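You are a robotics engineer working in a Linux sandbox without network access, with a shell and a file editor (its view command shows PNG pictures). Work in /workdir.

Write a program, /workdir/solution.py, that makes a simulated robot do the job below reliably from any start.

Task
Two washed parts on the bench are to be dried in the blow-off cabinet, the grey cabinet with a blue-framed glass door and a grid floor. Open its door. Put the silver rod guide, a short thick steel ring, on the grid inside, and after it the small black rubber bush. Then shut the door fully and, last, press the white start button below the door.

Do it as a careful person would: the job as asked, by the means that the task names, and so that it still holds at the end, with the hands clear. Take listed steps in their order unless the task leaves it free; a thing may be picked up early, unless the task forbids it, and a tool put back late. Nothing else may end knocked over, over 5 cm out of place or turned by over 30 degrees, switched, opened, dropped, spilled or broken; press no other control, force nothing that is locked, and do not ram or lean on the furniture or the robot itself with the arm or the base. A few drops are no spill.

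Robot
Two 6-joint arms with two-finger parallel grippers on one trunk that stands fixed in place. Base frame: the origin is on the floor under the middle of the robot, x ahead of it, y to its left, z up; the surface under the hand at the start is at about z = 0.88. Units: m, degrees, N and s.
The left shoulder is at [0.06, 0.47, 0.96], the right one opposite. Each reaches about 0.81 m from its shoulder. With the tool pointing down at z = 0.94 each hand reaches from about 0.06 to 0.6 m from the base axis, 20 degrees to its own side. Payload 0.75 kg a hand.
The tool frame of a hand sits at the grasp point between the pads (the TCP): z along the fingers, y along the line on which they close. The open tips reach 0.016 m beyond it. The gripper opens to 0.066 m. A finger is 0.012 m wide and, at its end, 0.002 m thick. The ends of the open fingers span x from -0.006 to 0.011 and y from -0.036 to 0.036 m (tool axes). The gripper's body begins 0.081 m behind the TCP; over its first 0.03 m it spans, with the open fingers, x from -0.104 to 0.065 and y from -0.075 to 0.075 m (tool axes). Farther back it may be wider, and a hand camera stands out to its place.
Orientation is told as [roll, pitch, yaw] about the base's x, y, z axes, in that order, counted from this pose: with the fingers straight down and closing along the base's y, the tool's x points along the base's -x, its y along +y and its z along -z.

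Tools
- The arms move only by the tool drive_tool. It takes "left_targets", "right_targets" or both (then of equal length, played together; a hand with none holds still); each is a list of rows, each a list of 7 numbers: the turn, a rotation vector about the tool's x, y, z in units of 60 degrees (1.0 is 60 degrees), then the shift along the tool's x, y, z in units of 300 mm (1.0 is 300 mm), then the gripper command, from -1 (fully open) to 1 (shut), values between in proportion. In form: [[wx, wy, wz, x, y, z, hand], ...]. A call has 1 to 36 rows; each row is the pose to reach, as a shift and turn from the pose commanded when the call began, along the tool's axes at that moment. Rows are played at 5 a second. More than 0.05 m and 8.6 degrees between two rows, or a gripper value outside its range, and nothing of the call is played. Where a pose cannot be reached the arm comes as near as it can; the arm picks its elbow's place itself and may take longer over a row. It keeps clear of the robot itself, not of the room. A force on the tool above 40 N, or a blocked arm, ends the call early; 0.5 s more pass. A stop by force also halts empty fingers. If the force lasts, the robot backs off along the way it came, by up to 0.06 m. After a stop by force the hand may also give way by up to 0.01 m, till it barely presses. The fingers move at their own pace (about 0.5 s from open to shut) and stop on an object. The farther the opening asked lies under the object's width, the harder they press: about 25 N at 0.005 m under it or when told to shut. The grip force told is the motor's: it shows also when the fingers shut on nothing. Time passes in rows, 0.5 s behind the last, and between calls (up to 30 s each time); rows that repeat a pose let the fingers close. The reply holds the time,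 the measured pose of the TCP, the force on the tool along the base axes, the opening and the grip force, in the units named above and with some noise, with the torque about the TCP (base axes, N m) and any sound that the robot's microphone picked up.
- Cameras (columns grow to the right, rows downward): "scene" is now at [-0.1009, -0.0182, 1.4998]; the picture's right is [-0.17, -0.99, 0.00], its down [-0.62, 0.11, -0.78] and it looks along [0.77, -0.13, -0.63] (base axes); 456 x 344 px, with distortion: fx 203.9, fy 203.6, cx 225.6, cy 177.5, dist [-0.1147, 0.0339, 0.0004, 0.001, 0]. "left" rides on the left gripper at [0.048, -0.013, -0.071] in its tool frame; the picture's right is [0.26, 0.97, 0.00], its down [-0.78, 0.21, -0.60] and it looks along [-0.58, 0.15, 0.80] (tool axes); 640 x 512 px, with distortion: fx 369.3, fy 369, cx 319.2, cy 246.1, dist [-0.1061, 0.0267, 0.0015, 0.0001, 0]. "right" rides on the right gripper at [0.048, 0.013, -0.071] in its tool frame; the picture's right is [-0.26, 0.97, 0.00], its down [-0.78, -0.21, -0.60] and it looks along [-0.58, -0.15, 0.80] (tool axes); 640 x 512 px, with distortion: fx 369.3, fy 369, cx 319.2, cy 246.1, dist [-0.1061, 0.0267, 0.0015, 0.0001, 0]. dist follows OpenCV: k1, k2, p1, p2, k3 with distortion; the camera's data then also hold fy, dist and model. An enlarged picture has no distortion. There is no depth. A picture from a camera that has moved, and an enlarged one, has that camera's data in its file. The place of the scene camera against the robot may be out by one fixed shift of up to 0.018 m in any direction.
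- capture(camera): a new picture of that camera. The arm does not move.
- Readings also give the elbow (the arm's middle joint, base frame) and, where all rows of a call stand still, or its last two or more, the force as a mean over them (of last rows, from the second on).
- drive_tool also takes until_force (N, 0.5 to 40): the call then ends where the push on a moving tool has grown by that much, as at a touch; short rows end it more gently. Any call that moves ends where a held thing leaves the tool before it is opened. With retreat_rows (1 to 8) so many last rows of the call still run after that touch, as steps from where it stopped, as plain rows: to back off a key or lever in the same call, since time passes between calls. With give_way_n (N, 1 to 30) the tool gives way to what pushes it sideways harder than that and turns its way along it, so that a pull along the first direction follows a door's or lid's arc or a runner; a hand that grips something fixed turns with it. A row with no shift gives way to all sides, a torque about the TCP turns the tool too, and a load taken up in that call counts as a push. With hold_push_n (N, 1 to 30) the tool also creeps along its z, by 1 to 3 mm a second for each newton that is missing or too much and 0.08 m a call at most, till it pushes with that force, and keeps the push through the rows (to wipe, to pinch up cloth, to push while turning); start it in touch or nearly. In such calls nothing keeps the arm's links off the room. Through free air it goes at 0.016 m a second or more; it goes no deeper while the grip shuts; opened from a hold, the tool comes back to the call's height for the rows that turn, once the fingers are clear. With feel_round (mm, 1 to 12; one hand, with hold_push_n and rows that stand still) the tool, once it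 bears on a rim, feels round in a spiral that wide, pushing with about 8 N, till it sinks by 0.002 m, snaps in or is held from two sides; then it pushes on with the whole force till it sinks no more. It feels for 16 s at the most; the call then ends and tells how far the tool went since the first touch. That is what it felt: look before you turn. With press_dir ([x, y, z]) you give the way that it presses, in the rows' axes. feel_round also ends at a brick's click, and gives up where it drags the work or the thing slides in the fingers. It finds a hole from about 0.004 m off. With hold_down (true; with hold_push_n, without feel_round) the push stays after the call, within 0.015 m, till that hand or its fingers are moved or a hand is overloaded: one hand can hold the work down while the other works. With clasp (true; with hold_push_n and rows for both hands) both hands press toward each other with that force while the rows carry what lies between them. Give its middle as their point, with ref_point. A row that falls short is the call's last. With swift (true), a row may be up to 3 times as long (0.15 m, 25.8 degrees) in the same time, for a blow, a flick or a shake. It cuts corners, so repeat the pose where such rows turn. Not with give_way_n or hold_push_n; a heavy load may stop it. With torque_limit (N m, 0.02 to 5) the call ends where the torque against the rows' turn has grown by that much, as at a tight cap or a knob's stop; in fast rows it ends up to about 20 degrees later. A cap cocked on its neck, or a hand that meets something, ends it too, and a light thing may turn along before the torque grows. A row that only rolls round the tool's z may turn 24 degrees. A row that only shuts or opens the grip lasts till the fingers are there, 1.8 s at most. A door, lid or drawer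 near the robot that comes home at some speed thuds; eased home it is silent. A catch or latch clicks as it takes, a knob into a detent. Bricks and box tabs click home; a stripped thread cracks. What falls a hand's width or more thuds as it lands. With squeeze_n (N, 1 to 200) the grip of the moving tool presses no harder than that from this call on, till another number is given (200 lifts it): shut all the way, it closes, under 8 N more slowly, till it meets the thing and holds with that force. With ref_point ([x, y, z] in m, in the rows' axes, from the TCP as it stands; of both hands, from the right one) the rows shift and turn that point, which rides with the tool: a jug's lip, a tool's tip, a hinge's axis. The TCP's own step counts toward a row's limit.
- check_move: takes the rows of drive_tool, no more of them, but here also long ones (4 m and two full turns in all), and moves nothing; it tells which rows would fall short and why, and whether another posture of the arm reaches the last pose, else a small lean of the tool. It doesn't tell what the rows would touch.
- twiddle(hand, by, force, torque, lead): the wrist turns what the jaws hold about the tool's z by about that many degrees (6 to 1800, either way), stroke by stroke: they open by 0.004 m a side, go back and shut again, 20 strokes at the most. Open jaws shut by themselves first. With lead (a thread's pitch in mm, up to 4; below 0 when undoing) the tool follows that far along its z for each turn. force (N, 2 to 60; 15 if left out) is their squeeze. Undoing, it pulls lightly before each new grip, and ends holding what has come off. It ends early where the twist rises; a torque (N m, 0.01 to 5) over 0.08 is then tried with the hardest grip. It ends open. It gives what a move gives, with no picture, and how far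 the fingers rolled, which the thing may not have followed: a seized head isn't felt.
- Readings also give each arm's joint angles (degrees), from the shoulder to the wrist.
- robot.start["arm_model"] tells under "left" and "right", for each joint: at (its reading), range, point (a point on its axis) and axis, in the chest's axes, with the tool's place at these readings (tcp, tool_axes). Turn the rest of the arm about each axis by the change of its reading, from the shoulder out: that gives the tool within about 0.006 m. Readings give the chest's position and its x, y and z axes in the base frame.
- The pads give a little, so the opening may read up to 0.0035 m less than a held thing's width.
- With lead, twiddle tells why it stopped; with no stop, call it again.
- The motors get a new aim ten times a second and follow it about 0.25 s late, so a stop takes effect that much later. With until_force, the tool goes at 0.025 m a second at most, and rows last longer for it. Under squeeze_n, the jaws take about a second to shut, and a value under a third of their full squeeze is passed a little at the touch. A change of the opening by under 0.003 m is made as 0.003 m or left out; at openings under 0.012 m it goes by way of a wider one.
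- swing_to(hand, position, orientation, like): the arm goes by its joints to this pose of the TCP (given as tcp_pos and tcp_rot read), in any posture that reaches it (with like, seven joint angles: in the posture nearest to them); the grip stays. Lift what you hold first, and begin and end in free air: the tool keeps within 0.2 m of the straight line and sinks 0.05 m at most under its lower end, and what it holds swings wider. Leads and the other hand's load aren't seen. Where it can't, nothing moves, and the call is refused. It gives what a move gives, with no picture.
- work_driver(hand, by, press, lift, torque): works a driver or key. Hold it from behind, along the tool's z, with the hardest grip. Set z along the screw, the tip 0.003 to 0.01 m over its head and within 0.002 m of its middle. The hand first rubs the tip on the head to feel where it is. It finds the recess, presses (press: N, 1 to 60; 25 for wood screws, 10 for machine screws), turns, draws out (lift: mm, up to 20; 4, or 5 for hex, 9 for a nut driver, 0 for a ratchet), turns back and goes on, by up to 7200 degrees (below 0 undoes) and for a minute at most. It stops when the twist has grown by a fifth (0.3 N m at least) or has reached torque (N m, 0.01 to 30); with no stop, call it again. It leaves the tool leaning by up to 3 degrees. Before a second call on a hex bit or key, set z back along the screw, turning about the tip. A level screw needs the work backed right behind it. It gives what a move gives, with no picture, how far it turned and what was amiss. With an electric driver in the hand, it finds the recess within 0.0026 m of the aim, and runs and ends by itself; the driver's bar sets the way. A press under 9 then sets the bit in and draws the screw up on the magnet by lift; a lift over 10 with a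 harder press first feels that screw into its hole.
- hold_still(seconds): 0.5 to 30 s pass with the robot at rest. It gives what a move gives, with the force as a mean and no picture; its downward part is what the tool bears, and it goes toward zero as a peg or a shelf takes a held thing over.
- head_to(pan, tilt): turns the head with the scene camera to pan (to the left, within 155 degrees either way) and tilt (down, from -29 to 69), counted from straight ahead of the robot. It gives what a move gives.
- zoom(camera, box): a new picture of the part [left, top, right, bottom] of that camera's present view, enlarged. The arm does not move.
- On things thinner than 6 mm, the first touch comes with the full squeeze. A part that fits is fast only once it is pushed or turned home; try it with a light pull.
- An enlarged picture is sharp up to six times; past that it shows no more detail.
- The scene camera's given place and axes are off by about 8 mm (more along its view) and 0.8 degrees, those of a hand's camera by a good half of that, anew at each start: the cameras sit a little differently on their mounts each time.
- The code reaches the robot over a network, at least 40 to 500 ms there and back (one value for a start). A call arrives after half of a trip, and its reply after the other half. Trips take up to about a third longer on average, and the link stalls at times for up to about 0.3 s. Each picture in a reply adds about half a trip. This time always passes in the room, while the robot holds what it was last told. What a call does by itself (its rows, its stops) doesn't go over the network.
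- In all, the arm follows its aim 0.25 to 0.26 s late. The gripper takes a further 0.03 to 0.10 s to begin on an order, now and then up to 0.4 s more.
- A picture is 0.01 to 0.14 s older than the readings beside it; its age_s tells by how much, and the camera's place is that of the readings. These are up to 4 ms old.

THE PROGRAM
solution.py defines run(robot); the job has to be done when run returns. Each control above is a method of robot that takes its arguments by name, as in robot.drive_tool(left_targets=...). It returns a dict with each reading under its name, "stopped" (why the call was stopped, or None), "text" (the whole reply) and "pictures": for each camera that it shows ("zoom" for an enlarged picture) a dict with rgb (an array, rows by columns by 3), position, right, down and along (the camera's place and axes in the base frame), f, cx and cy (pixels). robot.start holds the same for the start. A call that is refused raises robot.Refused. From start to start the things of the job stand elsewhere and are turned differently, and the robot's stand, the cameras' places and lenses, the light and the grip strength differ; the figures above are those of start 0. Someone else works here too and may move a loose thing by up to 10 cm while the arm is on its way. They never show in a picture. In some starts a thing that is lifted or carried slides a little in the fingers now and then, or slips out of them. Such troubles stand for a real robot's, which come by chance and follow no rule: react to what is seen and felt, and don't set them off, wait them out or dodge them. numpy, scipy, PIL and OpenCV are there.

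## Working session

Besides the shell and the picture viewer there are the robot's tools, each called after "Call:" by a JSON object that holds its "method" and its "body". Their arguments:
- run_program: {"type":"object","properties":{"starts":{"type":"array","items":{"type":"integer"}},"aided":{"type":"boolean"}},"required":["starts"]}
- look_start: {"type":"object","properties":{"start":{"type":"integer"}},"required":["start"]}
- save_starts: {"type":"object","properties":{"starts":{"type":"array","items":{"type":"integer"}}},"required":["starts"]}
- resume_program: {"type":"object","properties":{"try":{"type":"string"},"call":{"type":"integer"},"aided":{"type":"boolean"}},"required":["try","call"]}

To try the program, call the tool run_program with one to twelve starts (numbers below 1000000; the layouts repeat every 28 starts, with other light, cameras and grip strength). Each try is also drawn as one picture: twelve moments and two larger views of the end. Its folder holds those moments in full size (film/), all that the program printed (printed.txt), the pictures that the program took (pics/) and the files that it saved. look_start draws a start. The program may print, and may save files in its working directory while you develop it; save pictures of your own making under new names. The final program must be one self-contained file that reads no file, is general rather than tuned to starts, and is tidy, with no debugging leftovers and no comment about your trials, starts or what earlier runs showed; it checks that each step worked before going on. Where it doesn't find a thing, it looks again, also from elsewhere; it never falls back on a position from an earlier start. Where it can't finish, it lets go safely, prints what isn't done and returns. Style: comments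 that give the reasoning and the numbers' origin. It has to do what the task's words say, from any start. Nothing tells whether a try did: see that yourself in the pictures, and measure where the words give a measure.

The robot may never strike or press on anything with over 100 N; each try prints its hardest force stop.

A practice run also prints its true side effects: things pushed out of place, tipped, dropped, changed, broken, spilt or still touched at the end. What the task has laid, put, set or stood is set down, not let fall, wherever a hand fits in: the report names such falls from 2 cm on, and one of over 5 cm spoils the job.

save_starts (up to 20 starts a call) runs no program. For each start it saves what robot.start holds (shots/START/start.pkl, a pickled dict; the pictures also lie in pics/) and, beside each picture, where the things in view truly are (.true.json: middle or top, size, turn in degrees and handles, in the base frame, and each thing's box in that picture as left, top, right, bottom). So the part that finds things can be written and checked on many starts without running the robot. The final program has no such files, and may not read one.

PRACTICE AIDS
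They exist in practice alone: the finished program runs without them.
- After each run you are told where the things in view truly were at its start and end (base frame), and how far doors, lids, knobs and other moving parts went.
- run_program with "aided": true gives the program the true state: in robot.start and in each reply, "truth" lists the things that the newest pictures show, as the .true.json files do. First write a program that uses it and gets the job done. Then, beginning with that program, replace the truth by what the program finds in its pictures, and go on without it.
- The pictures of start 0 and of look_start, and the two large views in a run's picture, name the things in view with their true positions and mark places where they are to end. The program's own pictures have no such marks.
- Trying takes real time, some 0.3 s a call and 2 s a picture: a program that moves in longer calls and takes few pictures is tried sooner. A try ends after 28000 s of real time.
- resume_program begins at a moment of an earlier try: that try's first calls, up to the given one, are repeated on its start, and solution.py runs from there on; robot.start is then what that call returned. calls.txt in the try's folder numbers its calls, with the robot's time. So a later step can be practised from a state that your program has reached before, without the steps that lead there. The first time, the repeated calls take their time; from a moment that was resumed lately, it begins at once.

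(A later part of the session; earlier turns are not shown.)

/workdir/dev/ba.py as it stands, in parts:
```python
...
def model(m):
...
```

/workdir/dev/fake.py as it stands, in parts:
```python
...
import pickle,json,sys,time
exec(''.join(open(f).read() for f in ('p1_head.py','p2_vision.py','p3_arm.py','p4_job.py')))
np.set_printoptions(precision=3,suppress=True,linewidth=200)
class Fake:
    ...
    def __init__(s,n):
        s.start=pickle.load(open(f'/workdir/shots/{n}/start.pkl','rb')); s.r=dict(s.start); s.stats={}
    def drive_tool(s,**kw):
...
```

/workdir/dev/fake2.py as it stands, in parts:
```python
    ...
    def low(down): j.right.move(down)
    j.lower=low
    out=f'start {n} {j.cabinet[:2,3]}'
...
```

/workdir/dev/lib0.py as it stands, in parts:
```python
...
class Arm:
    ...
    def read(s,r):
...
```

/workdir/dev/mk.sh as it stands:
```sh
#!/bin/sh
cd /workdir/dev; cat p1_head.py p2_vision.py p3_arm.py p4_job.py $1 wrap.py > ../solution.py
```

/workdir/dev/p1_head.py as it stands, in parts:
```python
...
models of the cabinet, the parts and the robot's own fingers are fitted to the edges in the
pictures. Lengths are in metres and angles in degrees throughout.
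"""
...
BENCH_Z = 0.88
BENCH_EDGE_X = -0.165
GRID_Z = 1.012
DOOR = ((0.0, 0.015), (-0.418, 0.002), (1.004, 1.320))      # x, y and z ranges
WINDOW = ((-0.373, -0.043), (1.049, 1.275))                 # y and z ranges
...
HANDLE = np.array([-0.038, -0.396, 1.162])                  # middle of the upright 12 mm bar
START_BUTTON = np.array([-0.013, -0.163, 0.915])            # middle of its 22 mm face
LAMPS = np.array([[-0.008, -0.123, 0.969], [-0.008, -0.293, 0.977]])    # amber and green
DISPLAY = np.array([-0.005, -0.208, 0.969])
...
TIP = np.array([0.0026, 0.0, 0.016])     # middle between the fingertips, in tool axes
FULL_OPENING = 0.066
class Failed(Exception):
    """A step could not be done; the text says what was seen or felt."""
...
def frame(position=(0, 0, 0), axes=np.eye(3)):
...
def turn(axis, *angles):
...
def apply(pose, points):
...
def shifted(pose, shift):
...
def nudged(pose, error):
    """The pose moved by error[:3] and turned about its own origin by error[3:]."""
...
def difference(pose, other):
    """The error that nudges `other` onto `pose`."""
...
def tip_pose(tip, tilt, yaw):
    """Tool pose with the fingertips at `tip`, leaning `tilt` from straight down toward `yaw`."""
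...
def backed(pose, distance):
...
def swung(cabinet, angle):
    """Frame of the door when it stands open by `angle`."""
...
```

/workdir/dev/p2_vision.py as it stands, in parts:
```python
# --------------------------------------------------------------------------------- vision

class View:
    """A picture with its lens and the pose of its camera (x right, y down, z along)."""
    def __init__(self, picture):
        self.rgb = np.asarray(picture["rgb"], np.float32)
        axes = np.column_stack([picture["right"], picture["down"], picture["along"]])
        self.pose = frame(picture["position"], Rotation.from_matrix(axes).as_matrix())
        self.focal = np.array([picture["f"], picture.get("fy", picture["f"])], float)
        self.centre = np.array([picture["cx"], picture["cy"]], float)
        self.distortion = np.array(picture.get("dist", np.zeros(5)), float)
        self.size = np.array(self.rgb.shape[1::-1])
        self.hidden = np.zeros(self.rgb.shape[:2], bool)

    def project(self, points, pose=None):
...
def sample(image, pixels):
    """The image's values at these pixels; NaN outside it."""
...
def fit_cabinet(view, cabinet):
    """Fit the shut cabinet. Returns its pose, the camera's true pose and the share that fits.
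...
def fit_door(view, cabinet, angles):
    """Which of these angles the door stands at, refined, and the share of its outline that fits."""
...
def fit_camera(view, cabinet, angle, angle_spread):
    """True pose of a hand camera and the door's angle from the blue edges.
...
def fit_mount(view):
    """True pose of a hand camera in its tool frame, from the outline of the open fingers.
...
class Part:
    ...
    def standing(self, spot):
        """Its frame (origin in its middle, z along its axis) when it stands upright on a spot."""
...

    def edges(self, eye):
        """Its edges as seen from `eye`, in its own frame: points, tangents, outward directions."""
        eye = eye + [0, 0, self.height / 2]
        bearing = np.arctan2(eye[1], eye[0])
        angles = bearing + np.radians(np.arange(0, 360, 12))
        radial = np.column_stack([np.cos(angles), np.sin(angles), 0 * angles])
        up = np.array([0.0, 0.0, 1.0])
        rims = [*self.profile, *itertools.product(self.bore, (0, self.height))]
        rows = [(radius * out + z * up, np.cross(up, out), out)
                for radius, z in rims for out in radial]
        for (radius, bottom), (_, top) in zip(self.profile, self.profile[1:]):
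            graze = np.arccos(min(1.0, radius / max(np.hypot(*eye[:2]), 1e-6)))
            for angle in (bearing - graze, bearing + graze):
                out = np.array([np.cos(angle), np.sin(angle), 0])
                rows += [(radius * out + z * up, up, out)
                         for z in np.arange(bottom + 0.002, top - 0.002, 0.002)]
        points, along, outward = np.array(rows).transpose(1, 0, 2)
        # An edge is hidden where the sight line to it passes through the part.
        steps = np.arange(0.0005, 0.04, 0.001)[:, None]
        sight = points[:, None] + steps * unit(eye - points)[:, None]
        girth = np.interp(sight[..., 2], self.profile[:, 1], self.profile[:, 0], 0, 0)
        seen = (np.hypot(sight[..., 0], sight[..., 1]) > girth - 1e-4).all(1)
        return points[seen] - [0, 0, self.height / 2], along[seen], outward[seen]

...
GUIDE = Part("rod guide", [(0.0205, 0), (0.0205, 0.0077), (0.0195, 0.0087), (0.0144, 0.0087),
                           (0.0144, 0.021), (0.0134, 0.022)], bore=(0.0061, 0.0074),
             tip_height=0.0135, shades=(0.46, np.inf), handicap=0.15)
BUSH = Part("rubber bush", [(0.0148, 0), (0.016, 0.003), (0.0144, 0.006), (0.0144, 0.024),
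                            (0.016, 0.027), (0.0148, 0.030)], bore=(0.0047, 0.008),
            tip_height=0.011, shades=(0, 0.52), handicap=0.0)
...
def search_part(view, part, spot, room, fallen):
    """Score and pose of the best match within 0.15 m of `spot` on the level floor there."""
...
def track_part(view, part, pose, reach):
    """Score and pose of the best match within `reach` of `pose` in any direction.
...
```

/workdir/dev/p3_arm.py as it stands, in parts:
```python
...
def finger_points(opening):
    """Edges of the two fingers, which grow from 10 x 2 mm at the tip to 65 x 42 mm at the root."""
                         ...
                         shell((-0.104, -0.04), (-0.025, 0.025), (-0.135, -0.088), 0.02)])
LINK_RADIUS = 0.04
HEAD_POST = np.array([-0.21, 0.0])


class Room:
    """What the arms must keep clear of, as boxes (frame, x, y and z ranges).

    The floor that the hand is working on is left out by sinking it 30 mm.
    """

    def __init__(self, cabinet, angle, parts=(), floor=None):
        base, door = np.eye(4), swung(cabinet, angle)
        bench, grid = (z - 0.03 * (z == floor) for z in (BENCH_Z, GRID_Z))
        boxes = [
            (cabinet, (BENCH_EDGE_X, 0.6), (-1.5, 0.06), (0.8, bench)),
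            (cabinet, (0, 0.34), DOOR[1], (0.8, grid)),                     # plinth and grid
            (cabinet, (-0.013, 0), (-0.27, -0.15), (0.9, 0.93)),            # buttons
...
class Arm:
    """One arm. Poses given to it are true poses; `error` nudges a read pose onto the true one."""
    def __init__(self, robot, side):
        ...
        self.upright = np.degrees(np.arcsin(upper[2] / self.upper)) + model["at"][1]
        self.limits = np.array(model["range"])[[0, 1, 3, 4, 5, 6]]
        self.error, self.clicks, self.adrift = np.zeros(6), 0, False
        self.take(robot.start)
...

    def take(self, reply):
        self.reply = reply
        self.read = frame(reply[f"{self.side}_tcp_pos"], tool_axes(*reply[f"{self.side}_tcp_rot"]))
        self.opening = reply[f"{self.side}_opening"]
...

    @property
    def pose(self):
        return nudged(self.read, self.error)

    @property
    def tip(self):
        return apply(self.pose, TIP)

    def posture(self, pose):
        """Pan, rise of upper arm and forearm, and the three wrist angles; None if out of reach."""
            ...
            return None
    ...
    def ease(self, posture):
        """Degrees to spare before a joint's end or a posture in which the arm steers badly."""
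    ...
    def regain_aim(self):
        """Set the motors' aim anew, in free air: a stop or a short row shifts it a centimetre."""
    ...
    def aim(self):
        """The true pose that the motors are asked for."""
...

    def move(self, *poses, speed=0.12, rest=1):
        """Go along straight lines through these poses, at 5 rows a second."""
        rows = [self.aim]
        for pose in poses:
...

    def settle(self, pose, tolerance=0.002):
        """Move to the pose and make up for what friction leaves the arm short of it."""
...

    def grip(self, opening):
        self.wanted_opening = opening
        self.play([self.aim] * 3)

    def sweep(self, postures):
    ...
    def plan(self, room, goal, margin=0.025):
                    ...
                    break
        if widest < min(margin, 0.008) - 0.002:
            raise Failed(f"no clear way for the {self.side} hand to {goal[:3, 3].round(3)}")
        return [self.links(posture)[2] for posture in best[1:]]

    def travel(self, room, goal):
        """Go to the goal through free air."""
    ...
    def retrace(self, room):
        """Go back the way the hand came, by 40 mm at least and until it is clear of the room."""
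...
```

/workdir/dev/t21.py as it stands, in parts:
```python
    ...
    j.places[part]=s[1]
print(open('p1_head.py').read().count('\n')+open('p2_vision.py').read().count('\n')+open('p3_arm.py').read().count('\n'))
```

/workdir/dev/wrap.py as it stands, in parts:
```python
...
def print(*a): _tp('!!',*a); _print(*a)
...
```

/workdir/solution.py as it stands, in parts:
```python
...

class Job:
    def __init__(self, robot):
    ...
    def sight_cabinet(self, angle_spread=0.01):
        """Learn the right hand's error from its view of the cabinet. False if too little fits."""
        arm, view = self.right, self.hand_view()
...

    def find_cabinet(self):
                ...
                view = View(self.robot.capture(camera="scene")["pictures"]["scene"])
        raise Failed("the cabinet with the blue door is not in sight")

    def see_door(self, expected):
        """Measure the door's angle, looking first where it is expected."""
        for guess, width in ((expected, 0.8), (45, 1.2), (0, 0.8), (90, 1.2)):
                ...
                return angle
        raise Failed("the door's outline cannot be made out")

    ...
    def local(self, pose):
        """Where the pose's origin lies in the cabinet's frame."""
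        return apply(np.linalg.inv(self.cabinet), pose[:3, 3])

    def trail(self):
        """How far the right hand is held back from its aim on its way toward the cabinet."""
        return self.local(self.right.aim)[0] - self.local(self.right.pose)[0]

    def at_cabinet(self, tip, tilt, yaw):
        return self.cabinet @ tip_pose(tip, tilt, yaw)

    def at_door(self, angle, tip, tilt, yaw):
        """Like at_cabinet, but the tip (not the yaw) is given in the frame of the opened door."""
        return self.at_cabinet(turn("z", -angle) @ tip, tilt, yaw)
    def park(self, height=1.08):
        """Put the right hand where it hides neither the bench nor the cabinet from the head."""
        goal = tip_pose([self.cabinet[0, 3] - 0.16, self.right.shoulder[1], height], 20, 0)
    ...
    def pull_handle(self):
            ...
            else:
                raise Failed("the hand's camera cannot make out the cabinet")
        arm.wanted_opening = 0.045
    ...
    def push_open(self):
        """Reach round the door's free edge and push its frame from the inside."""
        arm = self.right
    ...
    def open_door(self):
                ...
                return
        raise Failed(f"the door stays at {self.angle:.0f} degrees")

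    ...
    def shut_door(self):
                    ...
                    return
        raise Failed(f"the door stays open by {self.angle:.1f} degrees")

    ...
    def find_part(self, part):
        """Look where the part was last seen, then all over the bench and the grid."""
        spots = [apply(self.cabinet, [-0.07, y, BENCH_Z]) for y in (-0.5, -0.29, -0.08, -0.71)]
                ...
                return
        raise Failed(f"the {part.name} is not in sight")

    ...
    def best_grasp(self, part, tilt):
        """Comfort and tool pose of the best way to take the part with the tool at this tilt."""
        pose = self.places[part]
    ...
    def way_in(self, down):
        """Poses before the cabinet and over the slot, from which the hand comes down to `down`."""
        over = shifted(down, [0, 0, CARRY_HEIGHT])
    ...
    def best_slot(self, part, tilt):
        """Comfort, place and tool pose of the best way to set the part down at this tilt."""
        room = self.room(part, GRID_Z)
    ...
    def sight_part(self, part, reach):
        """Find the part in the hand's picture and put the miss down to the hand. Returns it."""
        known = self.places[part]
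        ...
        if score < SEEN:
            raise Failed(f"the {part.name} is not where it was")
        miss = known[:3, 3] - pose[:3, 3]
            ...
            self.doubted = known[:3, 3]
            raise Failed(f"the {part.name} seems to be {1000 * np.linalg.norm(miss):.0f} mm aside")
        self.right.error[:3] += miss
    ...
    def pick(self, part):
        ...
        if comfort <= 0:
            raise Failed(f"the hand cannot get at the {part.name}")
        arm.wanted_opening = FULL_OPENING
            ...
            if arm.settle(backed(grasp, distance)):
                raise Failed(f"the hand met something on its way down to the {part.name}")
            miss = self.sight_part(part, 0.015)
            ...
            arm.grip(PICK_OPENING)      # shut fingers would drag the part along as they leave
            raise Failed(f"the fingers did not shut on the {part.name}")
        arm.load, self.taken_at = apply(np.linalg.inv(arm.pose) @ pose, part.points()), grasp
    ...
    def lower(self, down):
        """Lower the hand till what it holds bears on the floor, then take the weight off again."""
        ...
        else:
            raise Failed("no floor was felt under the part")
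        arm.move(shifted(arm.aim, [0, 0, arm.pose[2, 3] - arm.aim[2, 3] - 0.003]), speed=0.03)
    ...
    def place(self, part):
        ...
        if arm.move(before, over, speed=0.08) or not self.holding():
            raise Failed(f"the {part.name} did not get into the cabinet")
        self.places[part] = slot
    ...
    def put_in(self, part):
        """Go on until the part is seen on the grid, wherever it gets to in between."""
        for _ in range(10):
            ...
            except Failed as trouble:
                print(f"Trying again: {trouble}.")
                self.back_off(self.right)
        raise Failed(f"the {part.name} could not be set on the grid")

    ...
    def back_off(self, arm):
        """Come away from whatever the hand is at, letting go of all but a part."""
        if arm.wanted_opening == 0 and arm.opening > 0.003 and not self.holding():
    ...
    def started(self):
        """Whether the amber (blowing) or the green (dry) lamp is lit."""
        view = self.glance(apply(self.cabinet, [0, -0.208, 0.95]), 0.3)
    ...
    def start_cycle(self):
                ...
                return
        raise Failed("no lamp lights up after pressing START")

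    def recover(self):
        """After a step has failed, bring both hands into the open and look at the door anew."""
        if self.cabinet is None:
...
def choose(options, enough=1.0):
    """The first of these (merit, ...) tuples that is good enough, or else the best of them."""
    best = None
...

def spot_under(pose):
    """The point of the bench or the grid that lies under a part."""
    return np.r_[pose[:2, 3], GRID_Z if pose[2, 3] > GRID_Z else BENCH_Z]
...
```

```bash
cd /workdir/dev && cp -r /workdir/dev /tmp/dev_backup_$(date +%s) && cat > p4_job.py <<'EOF'
# -------------------------------------------------------------------------------- the job

AJAR = 42           # the handle is pulled this far; beyond it the wrist would near the head's post
WIDE_OPEN = 92      # square to the cabinet, well short of the hinge's stop at 110
NEARLY_SHUT = 28    # from here on the right hand reaches the door's outer face
# A part's own outline scores 0.5 to 0.75 (see edge_support), chance matches about 0.2.
SEEN, SURE = 0.3, 0.45
LOOK_FROM = (0.075, 0.035, 0.0)     # distances short of a grasp at which the hand takes aim
PICK_OPENING = 0.054    # 11 mm a side round the bush, narrow enough to pass the other part
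CARRY_HEIGHT = 0.035    # over the grid; the outstretched arm sags by up to 25 mm


def choose(options, enough=1.0):
    """The first of these (merit, ...) tuples that is good enough, or else the best of them."""
    best = None
    for option in options:
        if best is None or option[0] > best[0]:
            best = option
        if option[0] >= enough:
            break
    return best


def spot_under(pose):
    """The point of the bench or the grid that lies under a part."""
    return np.r_[pose[:2, 3], GRID_Z if pose[2, 3] > GRID_Z else BENCH_Z]


class Job:
    """The steps of the job. Places count as true where the scene camera puts them."""

    def __init__(self, robot):
        self.robot = robot
        self.right, self.left = Arm(robot, "right"), Arm(robot, "left")
        self.left_home = self.left.aim
        self.cabinet, self.angle = None, 0.0    # the cabinet's frame and its door's angle
        self.places = {}                        # where each part was last seen
        self.doubted = np.zeros(3)              # the last place that the head had to confirm
        self.tilt, self.taken_at = None, None   # the tool's tilt and pose at the last grasp
        self.head_fix, self.head_lift = np.eye(3), np.zeros(3)  # scene camera's turn and shift
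        self.mount, self.mount_share = None, 0.0    # right camera in its tool frame, and its fit

    # -- looking

    def glance(self, point, width):
        """Turn the head to a point and return an enlarged picture that spans `width` there."""
        start = self.robot.start["pictures"]["scene"]
        offset = point[:2] - HEAD_POST
        ahead = np.linalg.norm(offset) - np.linalg.norm(start["position"][:2] - HEAD_POST)
        below = start["position"][2] - point[2]
        self.robot.head_to(pan=float(np.degrees(np.arctan2(offset[1], offset[0]))),
                           tilt=float(np.clip(np.degrees(np.arctan2(below, ahead)), -25, 68)))
        centre, size = np.array([start["cx"], start["cy"]]), np.array(start["rgb"].shape[1::-1])
        half = start["f"] * width / 2 / np.hypot(ahead, below) * size / size[0]
        box = np.r_[np.maximum(centre - half, 0), np.minimum(centre + half, size)]
        reply = self.robot.zoom(camera="scene", box=[int(edge) for edge in box])
        view = View(reply["pictures"]["zoom"])
        view.pose = frame(view.pose[:3, 3] + self.head_lift, view.pose[:3, :3] @ self.head_fix)
        return view

    def hand_view(self):
        """Picture of the right hand's camera at its true pose, fingers and load blanked out."""
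        arm = self.right
        view = View(self.robot.capture(camera="right")["pictures"]["right"])
        # Against a dark background the fingers fit badly, so later pictures get their turn.
        if self.mount_share < 0.93 and arm.opening > FULL_OPENING - 0.001:
            self.calibrate_mount(view)
        view.pose = arm.pose @ self.mount
        fingers = finger_points(arm.opening)
        fingers = fingers[fingers[:, 2] > -0.05]
        hidden = np.zeros(view.hidden.shape, np.uint8)
        for points in (fingers[fingers[:, 1] <= 0], fingers[fingers[:, 1] >= 0], arm.load):
            if len(points):
                pixels = view.project(points, self.mount)
                cv2.fillConvexPoly(hidden, cv2.convexHull(pixels.astype(np.int32)), 1)
        view.hidden = cv2.dilate(hidden, np.ones((9, 9))) > 0
        return view

    def calibrate_mount(self, view):
        """Keep the best fit of the hand camera's mount; till one is good, its nominal pose."""
        view.pose = np.linalg.inv(self.right.read) @ view.pose
        mount, share = fit_mount(view)
        if share >= self.mount_share:
            self.mount, self.mount_share = mount if share > 0.7 else view.pose, share

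    def sight_cabinet(self, angle_spread=0.01):
        """Learn the right hand's error from its view of the cabinet. False if too little fits."""
        arm, view = self.right, self.hand_view()
        # Only the sideways error carries over from posture to posture, as it is mostly the
        # cabinet's. Where the picture leaves the rest open, the readings are the best guess.
        view.pose = nudged(arm.read, arm.error * [1, 1, 0, 0, 0, 0]) @ self.mount
        camera, angle, fitting, in_view = fit_camera(view, self.cabinet, self.angle, angle_spread)
        error = difference(camera @ np.linalg.inv(self.mount), arm.read)
        # The stated errors of scene camera and arm add up to less than 60 mm and 10 degrees.
        if (fitting < max(30, 0.5 * in_view) or np.linalg.norm(error[:3]) > 0.06
                or np.linalg.norm(error[3:]) > 10):
            return False
        arm.error, self.angle = error, angle
        return True

    def find_cabinet(self):
        """Find the shut cabinet, turning the head about if it is not in the first picture."""
        def views():
            yield View(self.robot.start["pictures"]["scene"])
            for pan, tilt in ((0, 38), (-25, 35), (25, 35), (0, 25)):
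                self.robot.head_to(pan=pan, tilt=tilt)
                yield View(self.robot.capture(camera="scene")["pictures"]["scene"])

        for rough, support in map(search_cabinet, views()):
            if support > 0.6:
                close = self.glance(apply(rough, [0, -0.208, 1.1]), 0.75)
                cabinet, camera, share = fit_cabinet(close, rough)
                if share > 0.6:
                    break
        else:
            raise Failed("the cabinet with the blue door is not in sight")
        self.cabinet = cabinet
        self.head_lift = camera[:3, 3] - close.pose[:3, 3]
        self.head_fix = close.pose[:3, :3].T @ camera[:3, :3]
        self.calibrate_mount(View(self.robot.start["pictures"]["right"]))
        # The right hand may rest close to the drill's guard, so it first draws straight back.
        self.right.move(shifted(self.right.aim, -0.06 * cabinet[:3, 0]))

    def see_door(self, expected):
        """Measure the door's angle, looking first where it is expected."""
        for guess, width in ((expected, 0.8), (45, 1.2), (0, 0.8), (90, 1.2)):
            view = self.glance(apply(swung(self.cabinet, guess), [0, -0.21, 1.13]), width)
            angle, share = fit_door(view, self.cabinet, np.arange(0, 111, 1.0))
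            # An arm may hide much of the door, but a wrong angle fits the hinge side at most.
            if share > 0.3:
                self.angle = angle
                return
        raise Failed("the door's outline cannot be made out")

    # -- moving about

    def room(self, without=None, floor=None):
        return Room(self.cabinet, self.angle,
                    [item for item in self.places.items() if item[0] is not without], floor)

    def local(self, pose):
        """Where the pose's origin lies in the cabinet's frame."""
        return apply(np.linalg.inv(self.cabinet), pose[:3, 3])

    def trail(self):
        """How far the right hand is held back from its aim on its way toward the cabinet.

        The soft arm trails by 4 mm at most in free air and by 1 mm more for each 3 N of push,
        which makes this a steadier gauge than the force reading.
        """
        return self.local(self.right.aim)[0] - self.local(self.right.pose)[0]

    def at_cabinet(self, tip, tilt, yaw):
        """Like tip_pose, in the cabinet's frame."""
        return self.cabinet @ tip_pose(tip, tilt, yaw)

    def at_door(self, angle, tip, tilt, yaw):
        """Like at_cabinet, but the tip (not the yaw) is given in the frame of the opened door."""
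        return self.at_cabinet(turn("z", -angle) @ tip, tilt, yaw)

    def park(self, height=1.08):
        """Put the right hand where it hides neither the bench nor the cabinet from the head."""
        goal = tip_pose([self.cabinet[0, 3] - 0.16, self.right.shoulder[1], height], 20, 0)
        if np.linalg.norm(difference(goal, self.right.aim)[:3]) > 0.005:
            self.right.travel(self.room(), goal)
            self.right.regain_aim()

    def back_off(self, arm):
        """Come away from whatever the hand is at, letting go of all but a part."""
        if arm.wanted_opening == 0 and arm.opening > 0.003 and not self.holding():
            arm.grip(min(arm.opening + 0.018, FULL_OPENING))
        arm.retrace(self.room())

    # -- the door; the tilts and yaws here keep every joint off its ends over the whole swing

    def pull_handle(self):
        """Take the handle's bar between the pads and pull the door ajar."""
        arm = self.right

        def on_handle(angle):
            # The bar lies 14 mm behind the fingertips. The hand keeps its heading while the
            # round bar turns between the pads, as the wrist could not follow the door round.
            yaw = 20 - 0.25 * angle
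            tip = turn("z", -angle) @ HANDLE + 0.014 * turn("z", yaw)[:, 0]
            return self.at_cabinet(tip, 62, yaw)

        if self.angle < 8:
            # Close to the handle the camera sees only a corner of the door, which tells the range
            # badly. From farther back and lower down it sees the panel too.
            arm.wanted_opening = FULL_OPENING
            for tip in ([-0.17, -0.33, 1.07], [-0.15, -0.38, 1.13]):
                arm.travel(self.room(), self.at_cabinet(tip, 53, 21))
                if self.sight_cabinet():
                    break
            else:
                raise Failed("the hand's camera cannot make out the cabinet")
        arm.wanted_opening = 0.045      # 16 mm to spare beside the bar and before the door
        arm.travel(self.room(), backed(on_handle(self.angle), 0.07))
        if not arm.settle(on_handle(self.angle), 0.004):
            arm.grip(0)
        if 0.006 < arm.opening < 0.018:     # the 12 mm bar is between the pads
            # Slowly for the first 6 degrees, in which the catch lets go.
            arm.move(*map(on_handle, np.linspace(self.angle, self.angle + 6, 4)[1:]), speed=0.03)
            arm.move(*map(on_handle, np.linspace(self.angle + 6, AJAR, 10)[1:]), speed=0.08)
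        arm.grip(0.036)
        arm.move(backed(arm.aim, 0.07), speed=0.08)
        self.see_door(AJAR)

    def push_open(self):
        """Reach round the door's free edge and push its frame from the inside."""
        arm = self.right

        def behind(angle, gap):
            # The fingertips bear on the frame's upright, not on the glass.
            return self.at_door(angle, [DOOR[0][1] + gap, -0.388, 1.16], 62, 75 + angle / 10)

        arm.grip(0)
        arm.travel(self.room(), self.at_door(self.angle, [-0.02, -0.5, 1.16], 55, 50))
        arm.travel(self.room(), behind(self.angle, 0.045))
        arm.move(*(behind(angle, 0) for angle in np.linspace(self.angle, WIDE_OPEN - 5, 12)),
                 speed=0.07, rest=0)
        arm.move(behind(WIDE_OPEN, 0), speed=0.03)      # slowly, so that the door does not run on
        arm.move(behind(WIDE_OPEN, 0.07))
        self.angle = WIDE_OPEN
        self.park()
        self.see_door(WIDE_OPEN)

    def open_door(self):
        for _ in range(5):
            if self.angle < 30:     # the gap is still too narrow for the hand
                self.pull_handle()
            else:
                self.push_open()
            if self.angle > WIDE_OPEN - 10:
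                return
        raise Failed(f"the door stays at {self.angle:.0f} degrees")

    def swing_back(self):
        """Push the open door back by its lower rail with the left hand, which is outside it."""
        arm = self.left

        def outside(angle, gap):
            return self.at_door(angle, [-gap, -0.26, 1.033], 57, -angle - 15)

        # It goes as far as it reaches with ease, but leaves the catch to the right hand.
        end = next((angle for angle in range(12, NEARLY_SHUT, 2)
                    if arm.ease(arm.posture(outside(angle, 0))) > 20), NEARLY_SHUT)
        arm.grip(0)
        arm.travel(self.room(), outside(self.angle, 0.05))
        arm.move(*(outside(angle, 0) for angle in np.linspace(self.angle, end + 6, 14)),
                 speed=0.05, rest=0)
        arm.move(outside(end, 0), speed=0.02)
        arm.move(outside(end, 0.06))
        self.angle = end
        arm.travel(self.room(), self.left_home)
        self.see_door(end)

    def press_home(self):
        """Ease the door shut at its top corner, the tool nearly level and so at its stiffest."""
        arm = self.right

        def outside(angle, gap):
            return self.at_door(angle, [-gap, -0.38, 1.285], 80, 5)

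        arm.grip(0)
        arm.travel(self.room(), outside(self.angle, 0.05))
        clicks = arm.clicks
        arm.move(*(outside(angle, 0) for angle in np.linspace(self.angle, min(self.angle, 6), 6)),
                 speed=0.04, rest=0)
        arm.move(outside(0, 0.02), speed=0.02, rest=0)
        # Trailing by 5.5 mm is a light touch on a door that has latched with a click;
        # 13 mm is the 25 N that a stiff catch may need.
        for gap in np.arange(0.012, -0.04, -0.004):
            stopped = arm.move(outside(0, gap), speed=0.02)
            if stopped or self.trail() > (0.0055 if arm.clicks > clicks else 0.013):
                break
        arm.move(outside(0, 0.08))
        self.angle = 0
        self.park()
        self.see_door(0)

    def shut_door(self):
        for _ in range(5):
            if self.angle > NEARLY_SHUT + 12:
                self.swing_back()
            else:
                self.press_home()
                # The angle is seen to 0.3 degrees, and the catch draws the door in from 3.
                if self.angle < 0.8:
                    return
        raise Failed(f"the door stays open by {self.angle:.1f} degrees")

    # -- the parts

    def find_part(self, part):
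        """Look where the part was last seen, then all over the bench and the grid."""
        spots = [apply(self.cabinet, [-0.07, y, BENCH_Z]) for y in (-0.5, -0.29, -0.08, -0.71)]
        spots += [apply(self.cabinet, [0.12, y, GRID_Z]) for y in (-0.29, -0.12)]
        last = self.places.pop(part, None)
        if last is not None:
            spots.insert(0, spot_under(last))

        def matches():
            views = []
            for spot in spots:
                # At 0.3 m across, the picture is enlarged six times and at its sharpest.
                views.append(self.glance(spot + [0, 0, 0.015], 0.3))
                yield search_part(views[-1], part, spot, self.room(), fallen=False)
            # A part that has slipped from the fingers may lie on its side or upside down.
            for spot, view in zip(spots, views):
                yield search_part(view, part, spot, self.room(), fallen=True)

        # The second round has the arm elsewhere, in case it stood in the way.
        for height in (1.08, 1.2):
            self.park(height)
            score, pose = choose(matches(), SURE)
            if score > SEEN:
                self.places[part] = pose
                return
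        raise Failed(f"the {part.name} is not in sight")

    def on_grid(self, part):
        """Whether the part's middle was seen at least 15 mm inside the grid's front edge."""
        x, y, z = self.local(self.places[part])
        return z > GRID_Z and x > GRID_X + 0.015 and GRID_Y[0] < y < GRID_Y[1]

    def holding(self):
        """Whether the right hand is shut on something as wide as a part (29 to 41 mm)."""
        return self.right.wanted_opening == 0 and 0.015 < self.right.opening < 0.045

    def bearing(self, point):
        """The yaw at which the right arm points straight at a point."""
        offset = point[:2] - self.right.shoulder[:2]
        return np.degrees(np.arctan2(offset[1], offset[0]))

    def best_grasp(self, part, tilt):
        """Comfort and tool pose of the best way to take the part with the tool at this tilt."""
        pose = self.places[part]
        room = self.room(part, spot_under(pose)[2])
        yaws = self.bearing(pose[:3, 3]) + np.array(sorted(range(-60, 61, 6), key=abs))
        if abs(pose[2, 2]) < 0.9:
            # Lying on its side, it is taken square across or square by its ends.
            axis = np.degrees(np.arctan2(pose[1, 2], pose[0, 2]))
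            yaws = yaws[np.abs((yaws - axis + 45) % 90 - 45) < 13]
        grasps = (part.grasp(pose, tilt, yaw) for yaw in yaws)
        return choose((self.right.comfort(room, [grasp, backed(grasp, LOOK_FROM[0])], PICK_OPENING),
                       grasp) for grasp in grasps)

    def way_in(self, down):
        """Poses before the cabinet and over the slot, from which the hand comes down to `down`."""
        over = shifted(down, [0, 0, CARRY_HEIGHT])
        depth = self.local(over @ frame(TIP))[0] + 0.05
        return shifted(over, -depth * self.cabinet[:3, 0]), over

    def best_slot(self, part, tilt):
        """Comfort, place and tool pose of the best way to set the part down at this tilt."""
        room = self.room(part, GRID_Z)
        # The guide goes to the left of the bush, so that the arm need not reach over it. Both
        # stand at least 24 mm clear of the grid's edge; deeper in, the hand would near the roof.
        across = (-0.19, -0.205, -0.22) if part is GUIDE else (-0.27, -0.285, -0.255)
        slots = [part.standing(apply(self.cabinet, [GRID_X + x, y, GRID_Z]))
                 for y in across for x in (0.06, 0.045)]
        downs = ((slot, part.grasp(slot, tilt, self.bearing(slot[:3, 3]) + aside))
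                 for slot in slots for aside in (0, -10, -20, -30))
        # The fingers open to 44 mm as they let go.
        return choose((self.right.comfort(room, [down, *self.way_in(down)], 0.044), slot, down)
                      for slot, down in downs)

    def sight_part(self, part, reach):
        """Find the part in the hand's picture and put the miss down to the hand. Returns it."""
        known = self.places[part]
        score, pose = track_part(self.hand_view(), part, known, reach)
        if score < SEEN:
            raise Failed(f"the {part.name} is not where it was")
        miss = known[:3, 3] - pose[:3, 3]
        # A miss of over 20 mm is likelier a part that has been moved than the hand's error.
        # It is believed only once the head has seen the part in the same place again.
        if np.linalg.norm(miss) > 0.02 and np.linalg.norm(known[:3, 3] - self.doubted) > 0.01:
            self.doubted = known[:3, 3]
            raise Failed(f"the {part.name} seems to be {1000 * np.linalg.norm(miss):.0f} mm aside")
        self.right.error[:3] += miss
        return np.linalg.norm(miss)

    def pick(self, part):
        """Come at the part along the fingers, taking aim on the way, and lift it."""
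        arm, pose = self.right, self.places[part]
        # The part stays upright only if it is set down at the tilt at which it was taken. Steeper
        # tilts bring the wrist near the cabinet's roof, flatter ones the camera near the bench.
        comfort, self.tilt, grasp = choose(
            (min(comfort, self.best_slot(part, tilt)[0]), tilt, grasp)
            for tilt in (41, 45, 37, 49, 53, 33)
            for comfort, grasp in [self.best_grasp(part, tilt)])
        if comfort <= 0:
            raise Failed(f"the hand cannot get at the {part.name}")
        arm.wanted_opening = FULL_OPENING
        arm.travel(self.room(), backed(grasp, LOOK_FROM[0]))
        self.sight_part(part, 0.04)
        arm.wanted_opening = PICK_OPENING
        for distance in LOOK_FROM[1:]:
            if arm.settle(backed(grasp, distance)):
                raise Failed(f"the hand met something on its way down to the {part.name}")
            miss = self.sight_part(part, 0.015)
        if miss > 0.002:
            arm.settle(grasp)
        arm.grip(0)
        if not self.holding():
            arm.grip(PICK_OPENING)      # shut fingers would drag the part along as they leave
            raise Failed(f"the fingers did not shut on the {part.name}")
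        arm.load, self.taken_at = apply(np.linalg.inv(arm.pose) @ pose, part.points()), grasp
        lifted = shifted(backed(grasp, 0.02), [0, 0, 0.045])
        # Should the part slip out and stop the arm, the hand still comes clear of it.
        if arm.move(shifted(grasp, [0, 0, 0.03]), lifted, speed=0.06):
            arm.move(lifted)

    def set_down(self, down):
        """Lower the part till it bears on the floor, let go and lift the hand off it."""
        arm = self.right
        arm.move(shifted(down, [0, 0, 0.008]), speed=0.04)
        heights = [arm.pose[2, 3]]
        # Going down, the arm follows step for step until the part stands on something: then two
        # steps of 4 mm bring it less than 3 mm lower. This holds wherever the part has slid to.
        for depth in np.arange(-0.004, 0.035, 0.004):
            stopped = arm.move(shifted(down, [0, 0, -depth]), speed=0.02)
            heights.append(arm.pose[2, 3])
            if stopped or len(heights) > 2 and heights[-3] - heights[-1] < 0.003:
                break
        else:
            raise Failed("no floor was felt under the part")
        # With the push taken off, the hand does not drop as the fingers open.
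        arm.move(shifted(arm.aim, [0, 0, arm.pose[2, 3] - arm.aim[2, 3] - 0.003]), speed=0.03)
        arm.grip(arm.opening + 0.018)
        arm.load = np.zeros((0, 3))
        arm.move(shifted(arm.aim, [0, 0, CARRY_HEIGHT]), speed=0.06, rest=0)

    def place(self, part):
        """Carry the part over the bench to the cabinet's mouth and straight in to its slot."""
        arm = self.right
        _, slot, down = self.best_slot(part, self.tilt)
        before, over = self.way_in(down)
        # From here the hand's camera sees the panel past the part. Should that fail, the aim
        # taken on the part itself is good enough for a slot with 24 mm to spare.
        arm.travel(self.room(part), self.at_cabinet([-0.075, -0.27, 1.035], self.tilt, 25))
        self.sight_cabinet(2)
        if arm.move(before, over, speed=0.08) or not self.holding():
            raise Failed(f"the {part.name} did not get into the cabinet")
        self.places[part] = slot
        self.set_down(down)
        arm.move(shifted(before, [0, 0, CARRY_HEIGHT]), speed=0.08)

    def put_in(self, part):
        """Go on until the part is seen on the grid, wherever it gets to in between."""
        for _ in range(10):
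            if not self.holding():
                self.right.load = np.zeros((0, 3))
                self.find_part(part)
                if self.on_grid(part):
                    return
            try:
                if not self.holding():
                    self.pick(part)
                if self.holding():
                    self.place(part)
            except Failed as trouble:
                print(f"Trying again: {trouble}.")
                self.back_off(self.right)
        raise Failed(f"the {part.name} could not be set on the grid")

    def load_cabinet(self):
        self.find_part(BUSH)    # the hand has to keep clear of it while it takes the guide
        # Setting the bush down could disturb the guide, so that is looked at once more.
        for part in (GUIDE, BUSH, GUIDE):
            self.put_in(part)

    # -- the button

    def press_start(self, firmness):
        """Press START with the shut fingertips till it clicks or they trail by `firmness`."""
        arm = self.right

        def facing(gap):
            # Leaning 56 degrees, the hand clears both the bench and the door. Its foremost point
            # is then the fingertips' upper corner, 3 mm ahead of their middle and 3 mm above it.
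            return self.at_cabinet(START_BUTTON - [gap + 0.003, 0, 0.003], 56, 8)

        # Open fingers leave the panel in view; they shut only for the last 40 mm.
        arm.wanted_opening = FULL_OPENING
        arm.travel(self.room(), shifted(facing(0.075), [0, 0, 0.04]))
        sighted = self.sight_cabinet()
        arm.settle(shifted(facing(0.04), [0, 0, 0.005]))
        if self.sight_cabinet() or sighted:
            clicks = arm.clicks
            arm.grip(0)
            arm.settle(facing(0.01))
            start = arm.aim
            # The button clicks part way through its 4 mm, so one more step takes it home.
            for depth in np.arange(0.006, 0.035, 0.003):
                clicked = arm.clicks > clicks
                stopped = arm.move(shifted(start, depth * self.cabinet[:3, 0]), speed=0.02)
                if stopped or clicked or self.trail() > firmness:
                    break
        arm.move(shifted(facing(0.03), [0, 0, 0.02]), shifted(facing(0.05), [0, 0, 0.05]))
        self.park()

    def started(self):
        """Whether the amber (blowing) or the green (dry) lamp is lit."""
        view = self.glance(apply(self.cabinet, [0, -0.208, 0.95]), 0.3)
        brightness = view.rgb.mean(-1)
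        patch = np.mgrid[0:1, -0.005:0.0051:0.001, -0.005:0.0051:0.001].reshape(3, -1).T
        *lamps, display = (np.nanpercentile(
            sample(brightness, view.project(apply(self.cabinet, spot + patch))), 70)
            for spot in (*LAMPS, DISPLAY))
        # A dark lamp has about half of the display's brightness, a lit one about twice as much.
        return max(lamps) > 0.9 * display

    def start_cycle(self):
        for firmness in (0.009, 0.011, 0.013):      # about 15, 20 and 25 N (see trail)
            self.press_start(firmness)
            if self.started():
                return
        raise Failed("no lamp lights up after pressing START")

    def recover(self):
        """After a step has failed, bring both hands into the open and look at the door anew."""
        if self.cabinet is None:
            return
        if not np.allclose(self.left.aim, self.left_home, atol=0.001):
            self.back_off(self.left)
            self.left.travel(self.room(), self.left_home)
        self.back_off(self.right)
        if self.holding():
            # A part that is still held is stood back where it came from.
            self.right.travel(Room(self.cabinet, self.angle), shifted(self.taken_at, [0, 0, 0.04]))
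            self.set_down(self.taken_at)
        self.see_door(self.angle)
        self.park()


EOF
python3 - <<'EOF'
s=open('p1_head.py').read()
s=s.replace("GRID_Z = 1.012\n","GRID_X, GRID_Y, GRID_Z = 0.04, (-0.378, -0.038), 1.012       # its front edge, sides and top\n")
open('p1_head.py','w').write(s)
s=open('p2_vision.py').read()
s=s.replace('''    def edges(self, eye):
''','''    def grasp(self, pose, tilt, yaw):
        """Tool pose that holds it at this pose; a fallen one is held 9 mm above the floor."""
        height = self.tip_height if pose[2, 2] > 0.9 else 0.009
        # The fingertips go 4 mm past its axis, so that this crosses the middle of the pads.
        tip = spot_under(pose) + [0, 0, height] + 0.004 * turn("z", yaw)[:, 0]
        return tip_pose(tip, tilt, yaw)

    def edges(self, eye):
''')
open('p2_vision.py','w').write(s)
s=open('p4_job.py').read()
i=s.index('def spot_under'); j=s.index('class Job')
fn=s[i:j]; s=s[:i]+s[j:]
open('p4_job.py','w').write(s)
h=open('p1_head.py').read()
h=h.replace("# --------------------------------------------------------------------------------- vision","@@") if '- vision' in h else h
print('@@' in h, repr(h[-200:]))
h=open('p1_head.py').read()+fn
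open('p1_head.py','w').write(h)
EOF
tail -18 p1_head.py; head -3 p2_vision.py; grep -n "def tip\|\.tip\b" p*.py
```

```text
False 'tance):\n    return shifted(pose, -distance * pose[:3, 2])\n\n\ndef swung(cabinet, angle):\n    """Frame of the door when it stands open by `angle`."""\n    return cabinet @ frame(axes=turn("z", -angle))\n\n\n'
    axes = tool_axes(0, -tilt, yaw)
    return frame(np.asarray(tip) - axes @ TIP, axes)


def backed(pose, distance):
    return shifted(pose, -distance * pose[:3, 2])


def swung(cabinet, angle):
    """Frame of the door when it stands open by `angle`."""
    return cabinet @ frame(axes=turn("z", -angle))


def spot_under(pose):
    """The point of the bench or the grid that lies under a part."""
    return np.r_[pose[:2, 3], GRID_Z if pose[2, 3] > GRID_Z else BENCH_Z]


# --------------------------------------------------------------------------------- vision

class View:
p1_head.py:96:def tip_pose(tip, tilt, yaw):
p3_arm.py:97:    def tip(self):
```

```bash
cd /workdir/dev && python3 - <<'EOF'
s=open('p3_arm.py').read()
def rep(a,b):
    global s
    assert s.count(a)==1,(a,s.count(a)); s=s.replace(a,b)
rep('''    @property
    def tip(self):
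        return apply(self.pose, TIP)

''','''    @property
    def aim(self):
        """The true pose that the motors are asked for."""
        return nudged(self.command, self.error)

''')
rep('''    @property
    def aim(self):
        """The true pose that the motors are asked for."""
        return nudged(self.command, self.error)

    def move(''','''    def move(''')
rep('''    def pose(self):
        return nudged(self.read, self.error)''','''    def pose(self):
        """The true pose that the tool has got to."""
        return nudged(self.read, self.error)''')
rep('''    def take(self, reply):
''','''    def take(self, reply):
        """Note the readings of a reply, any click heard, and whether a row fell short."""
''')
rep('''LINK_RADIUS = 0.04
HEAD_POST = np.array([-0.21, 0.0])
''','''LINK_RADIUS = 0.04                  # half the thickness of upper arm and forearm
HEAD_POST = np.array([-0.21, 0.0])  # the axis that the scene camera circles as the head pans
''')
rep('''    The floor that the hand is working on is left out by sinking it 30 mm.
''','''    The machines beside the cabinet are given in its frame, as generous boxes. The floor that
    the hand is working on is left out by sinking it 30 mm.
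''')
rep('''        """Go along straight lines through these poses, at 5 rows a second."""
''','''        """Go along straight lines through these poses and rest there for `rest` rows.

        Rows are played at 5 a second, and turn by 6 of the 8.6 degrees that are allowed.
        """
''')
rep('''    def grip(self, opening):
        self.wanted_opening = opening
''','''    def grip(self, opening):
        """Stand still while the fingers move, which takes them about 0.6 s."""
        self.wanted_opening = opening
''')
rep('''        self.limits = np.array(model["range"])[[0, 1, 3, 4, 5, 6]]
''','''        self.limits = np.array(model["range"])[[0, 1, 3, 4, 5, 6]]      # the third joint is fixed
''')
rep('''        if widest < min(margin, 0.008) - 0.002:
''','''        # The boxes are generous, so a few millimetres will do where there is no wider way.
        if widest < min(margin, 0.008) - 0.002:
''')
open('p3_arm.py','w').write(s)
s=open('p5_run.py').read()
print(s)
EOF
python3 - <<'EOF'
import pickle
s=pickle.load(open('/workdir/shots/0/start.pkl','rb')); print(s['arm_model']['right']['range'])
EOF
sed -i 's/j.lower=low/j.set_down=low/' fake2.py; sed -i 's/s.r=dict(s.start)/s.r=dict(s.start)/' fake.py
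cat p1_head.py p2_vision.py p3_arm.py p4_job.py p5_run.py > /tmp/final.py; awk 'length>100{print FILENAME": "FNR": "length}' /tmp/final.py; python3 -m pyflakes /tmp/final.py 2>&1 | head; python3 -m pycodestyle --max-line-length=100 /tmp/final.py 2>&1 | head -20; python3 fake2.py 0 1 3 2>&1 | cut -c1-220
```

```text
def run(robot):
    job = Job(robot)
    steps = [("find the cabinet", job.find_cabinet), ("open the door", job.open_door),
             ("put the guide and the bush on the grid", job.load_cabinet),
             ("shut the door", job.shut_door), ("press START", job.start_cycle)]
    # Each step goes by what it sees, so one that fails can be begun again.
    setbacks = 0
    while steps and setbacks < 3:
        name, step = steps[0]
        try:
            step()
            steps.pop(0)
        except (Failed, robot.Refused) as trouble:
            print(f"Could not {name}: {trouble}.")
            setbacks += 1
            try:
                job.recover()
            except (Failed, robot.Refused) as trouble:
                print(f"Could not get clear: {trouble}.")
    if steps:
        print(f"Not done: {'; '.join(name for name, _ in steps)}.")
    else:
        print("Done: both parts are on the grid, the door is shut and the cabinet has started.")

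[[-175.0, 175.0], [-104.0, 70.0], [0.0, 0.0], [2.0, 178.0], [-175.0, 175.0], [-105.0, 126.0], [-175.0, 175.0]]
python3.13: No module named pyflakes
python3.13: No module named pycodestyle
start 0 [0.475 0.058] | [-0.098 -0.569] t41 g1.02 y-43 s1.20 [ 0.1  -0.19] y33 mindx -0.095 | [-0.12  -0.318] t41 g1.05 y17 s1.13 [ 0.1  -0.27] y7 mindx -0.113 0.7
start 1 [0.475 0.158] | [-0.038 -0.573] t45 g0.55 y-34 s1.11 [ 0.085 -0.22 ] y39 mindx -0.075 | [ 0.009 -0.463] t41 g0.45 y21 s0.65 [ 0.085 -0.285] y14 mindx -0.075 2.0
   move<settle:729 ease 8 clear 1 rows 28 [ 21.  72. -41.   0.   8.  -0.]
   grip<pick:743 ease 8 clear 1 rows 6 [ 21.  72. -41.   0.   8.  -0.]
   move<place:725 ease 20 clear 0.017 rows 49 [39. 49.  4. -0. 49.  0.]
start 3 [0.425 0.208] | [-0.063 -0.607] t45 g0.95 y-29 s1.16 [ 0.085 -0.22 ] y46 mindx -0.075 | [-0.107 -0.471] t53 g1.00 y-3 s0.66 [ 0.085 -0.285] y11 mindx -0.114 1.8
```

```bash
cd /workdir/dev && cat > e7.py <<'EOF'
_n={}
def run(robot):
    _n.clear()
    job = Job(robot)
    mv=Arm.move
    def move(s,*a,**k):
        caller=_sys._getframe(1).f_code.co_name
        r=mv(s,*a,**k)
        if caller in('pull_handle','push_open','press_home','set_down') and caller not in _n:
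            _n[caller]=1; raise Failed(f'injected in {caller}')
        return r
    Arm.move=move
    steps = [("find the cabinet", job.find_cabinet), ("open the door", job.open_door),
             ("put the guide and the bush on the grid", job.load_cabinet),
             ("shut the door", job.shut_door), ("press START", job.start_cycle)]
    setbacks = 0
    while steps and setbacks < 8:
        name, step = steps[0]
        try:
            step()
            steps.pop(0)
        except (Failed, robot.Refused) as trouble:
            print(f"Could not {name}: {trouble}.")
            setbacks += 1
            try:
                job.recover()
            except (Failed, robot.Refused) as trouble:
                print(f"Could not get clear: {trouble}.")
    print('left',[n for n,_ in steps])
EOF
./mk.sh e7.py
```

```text
(no output)
```

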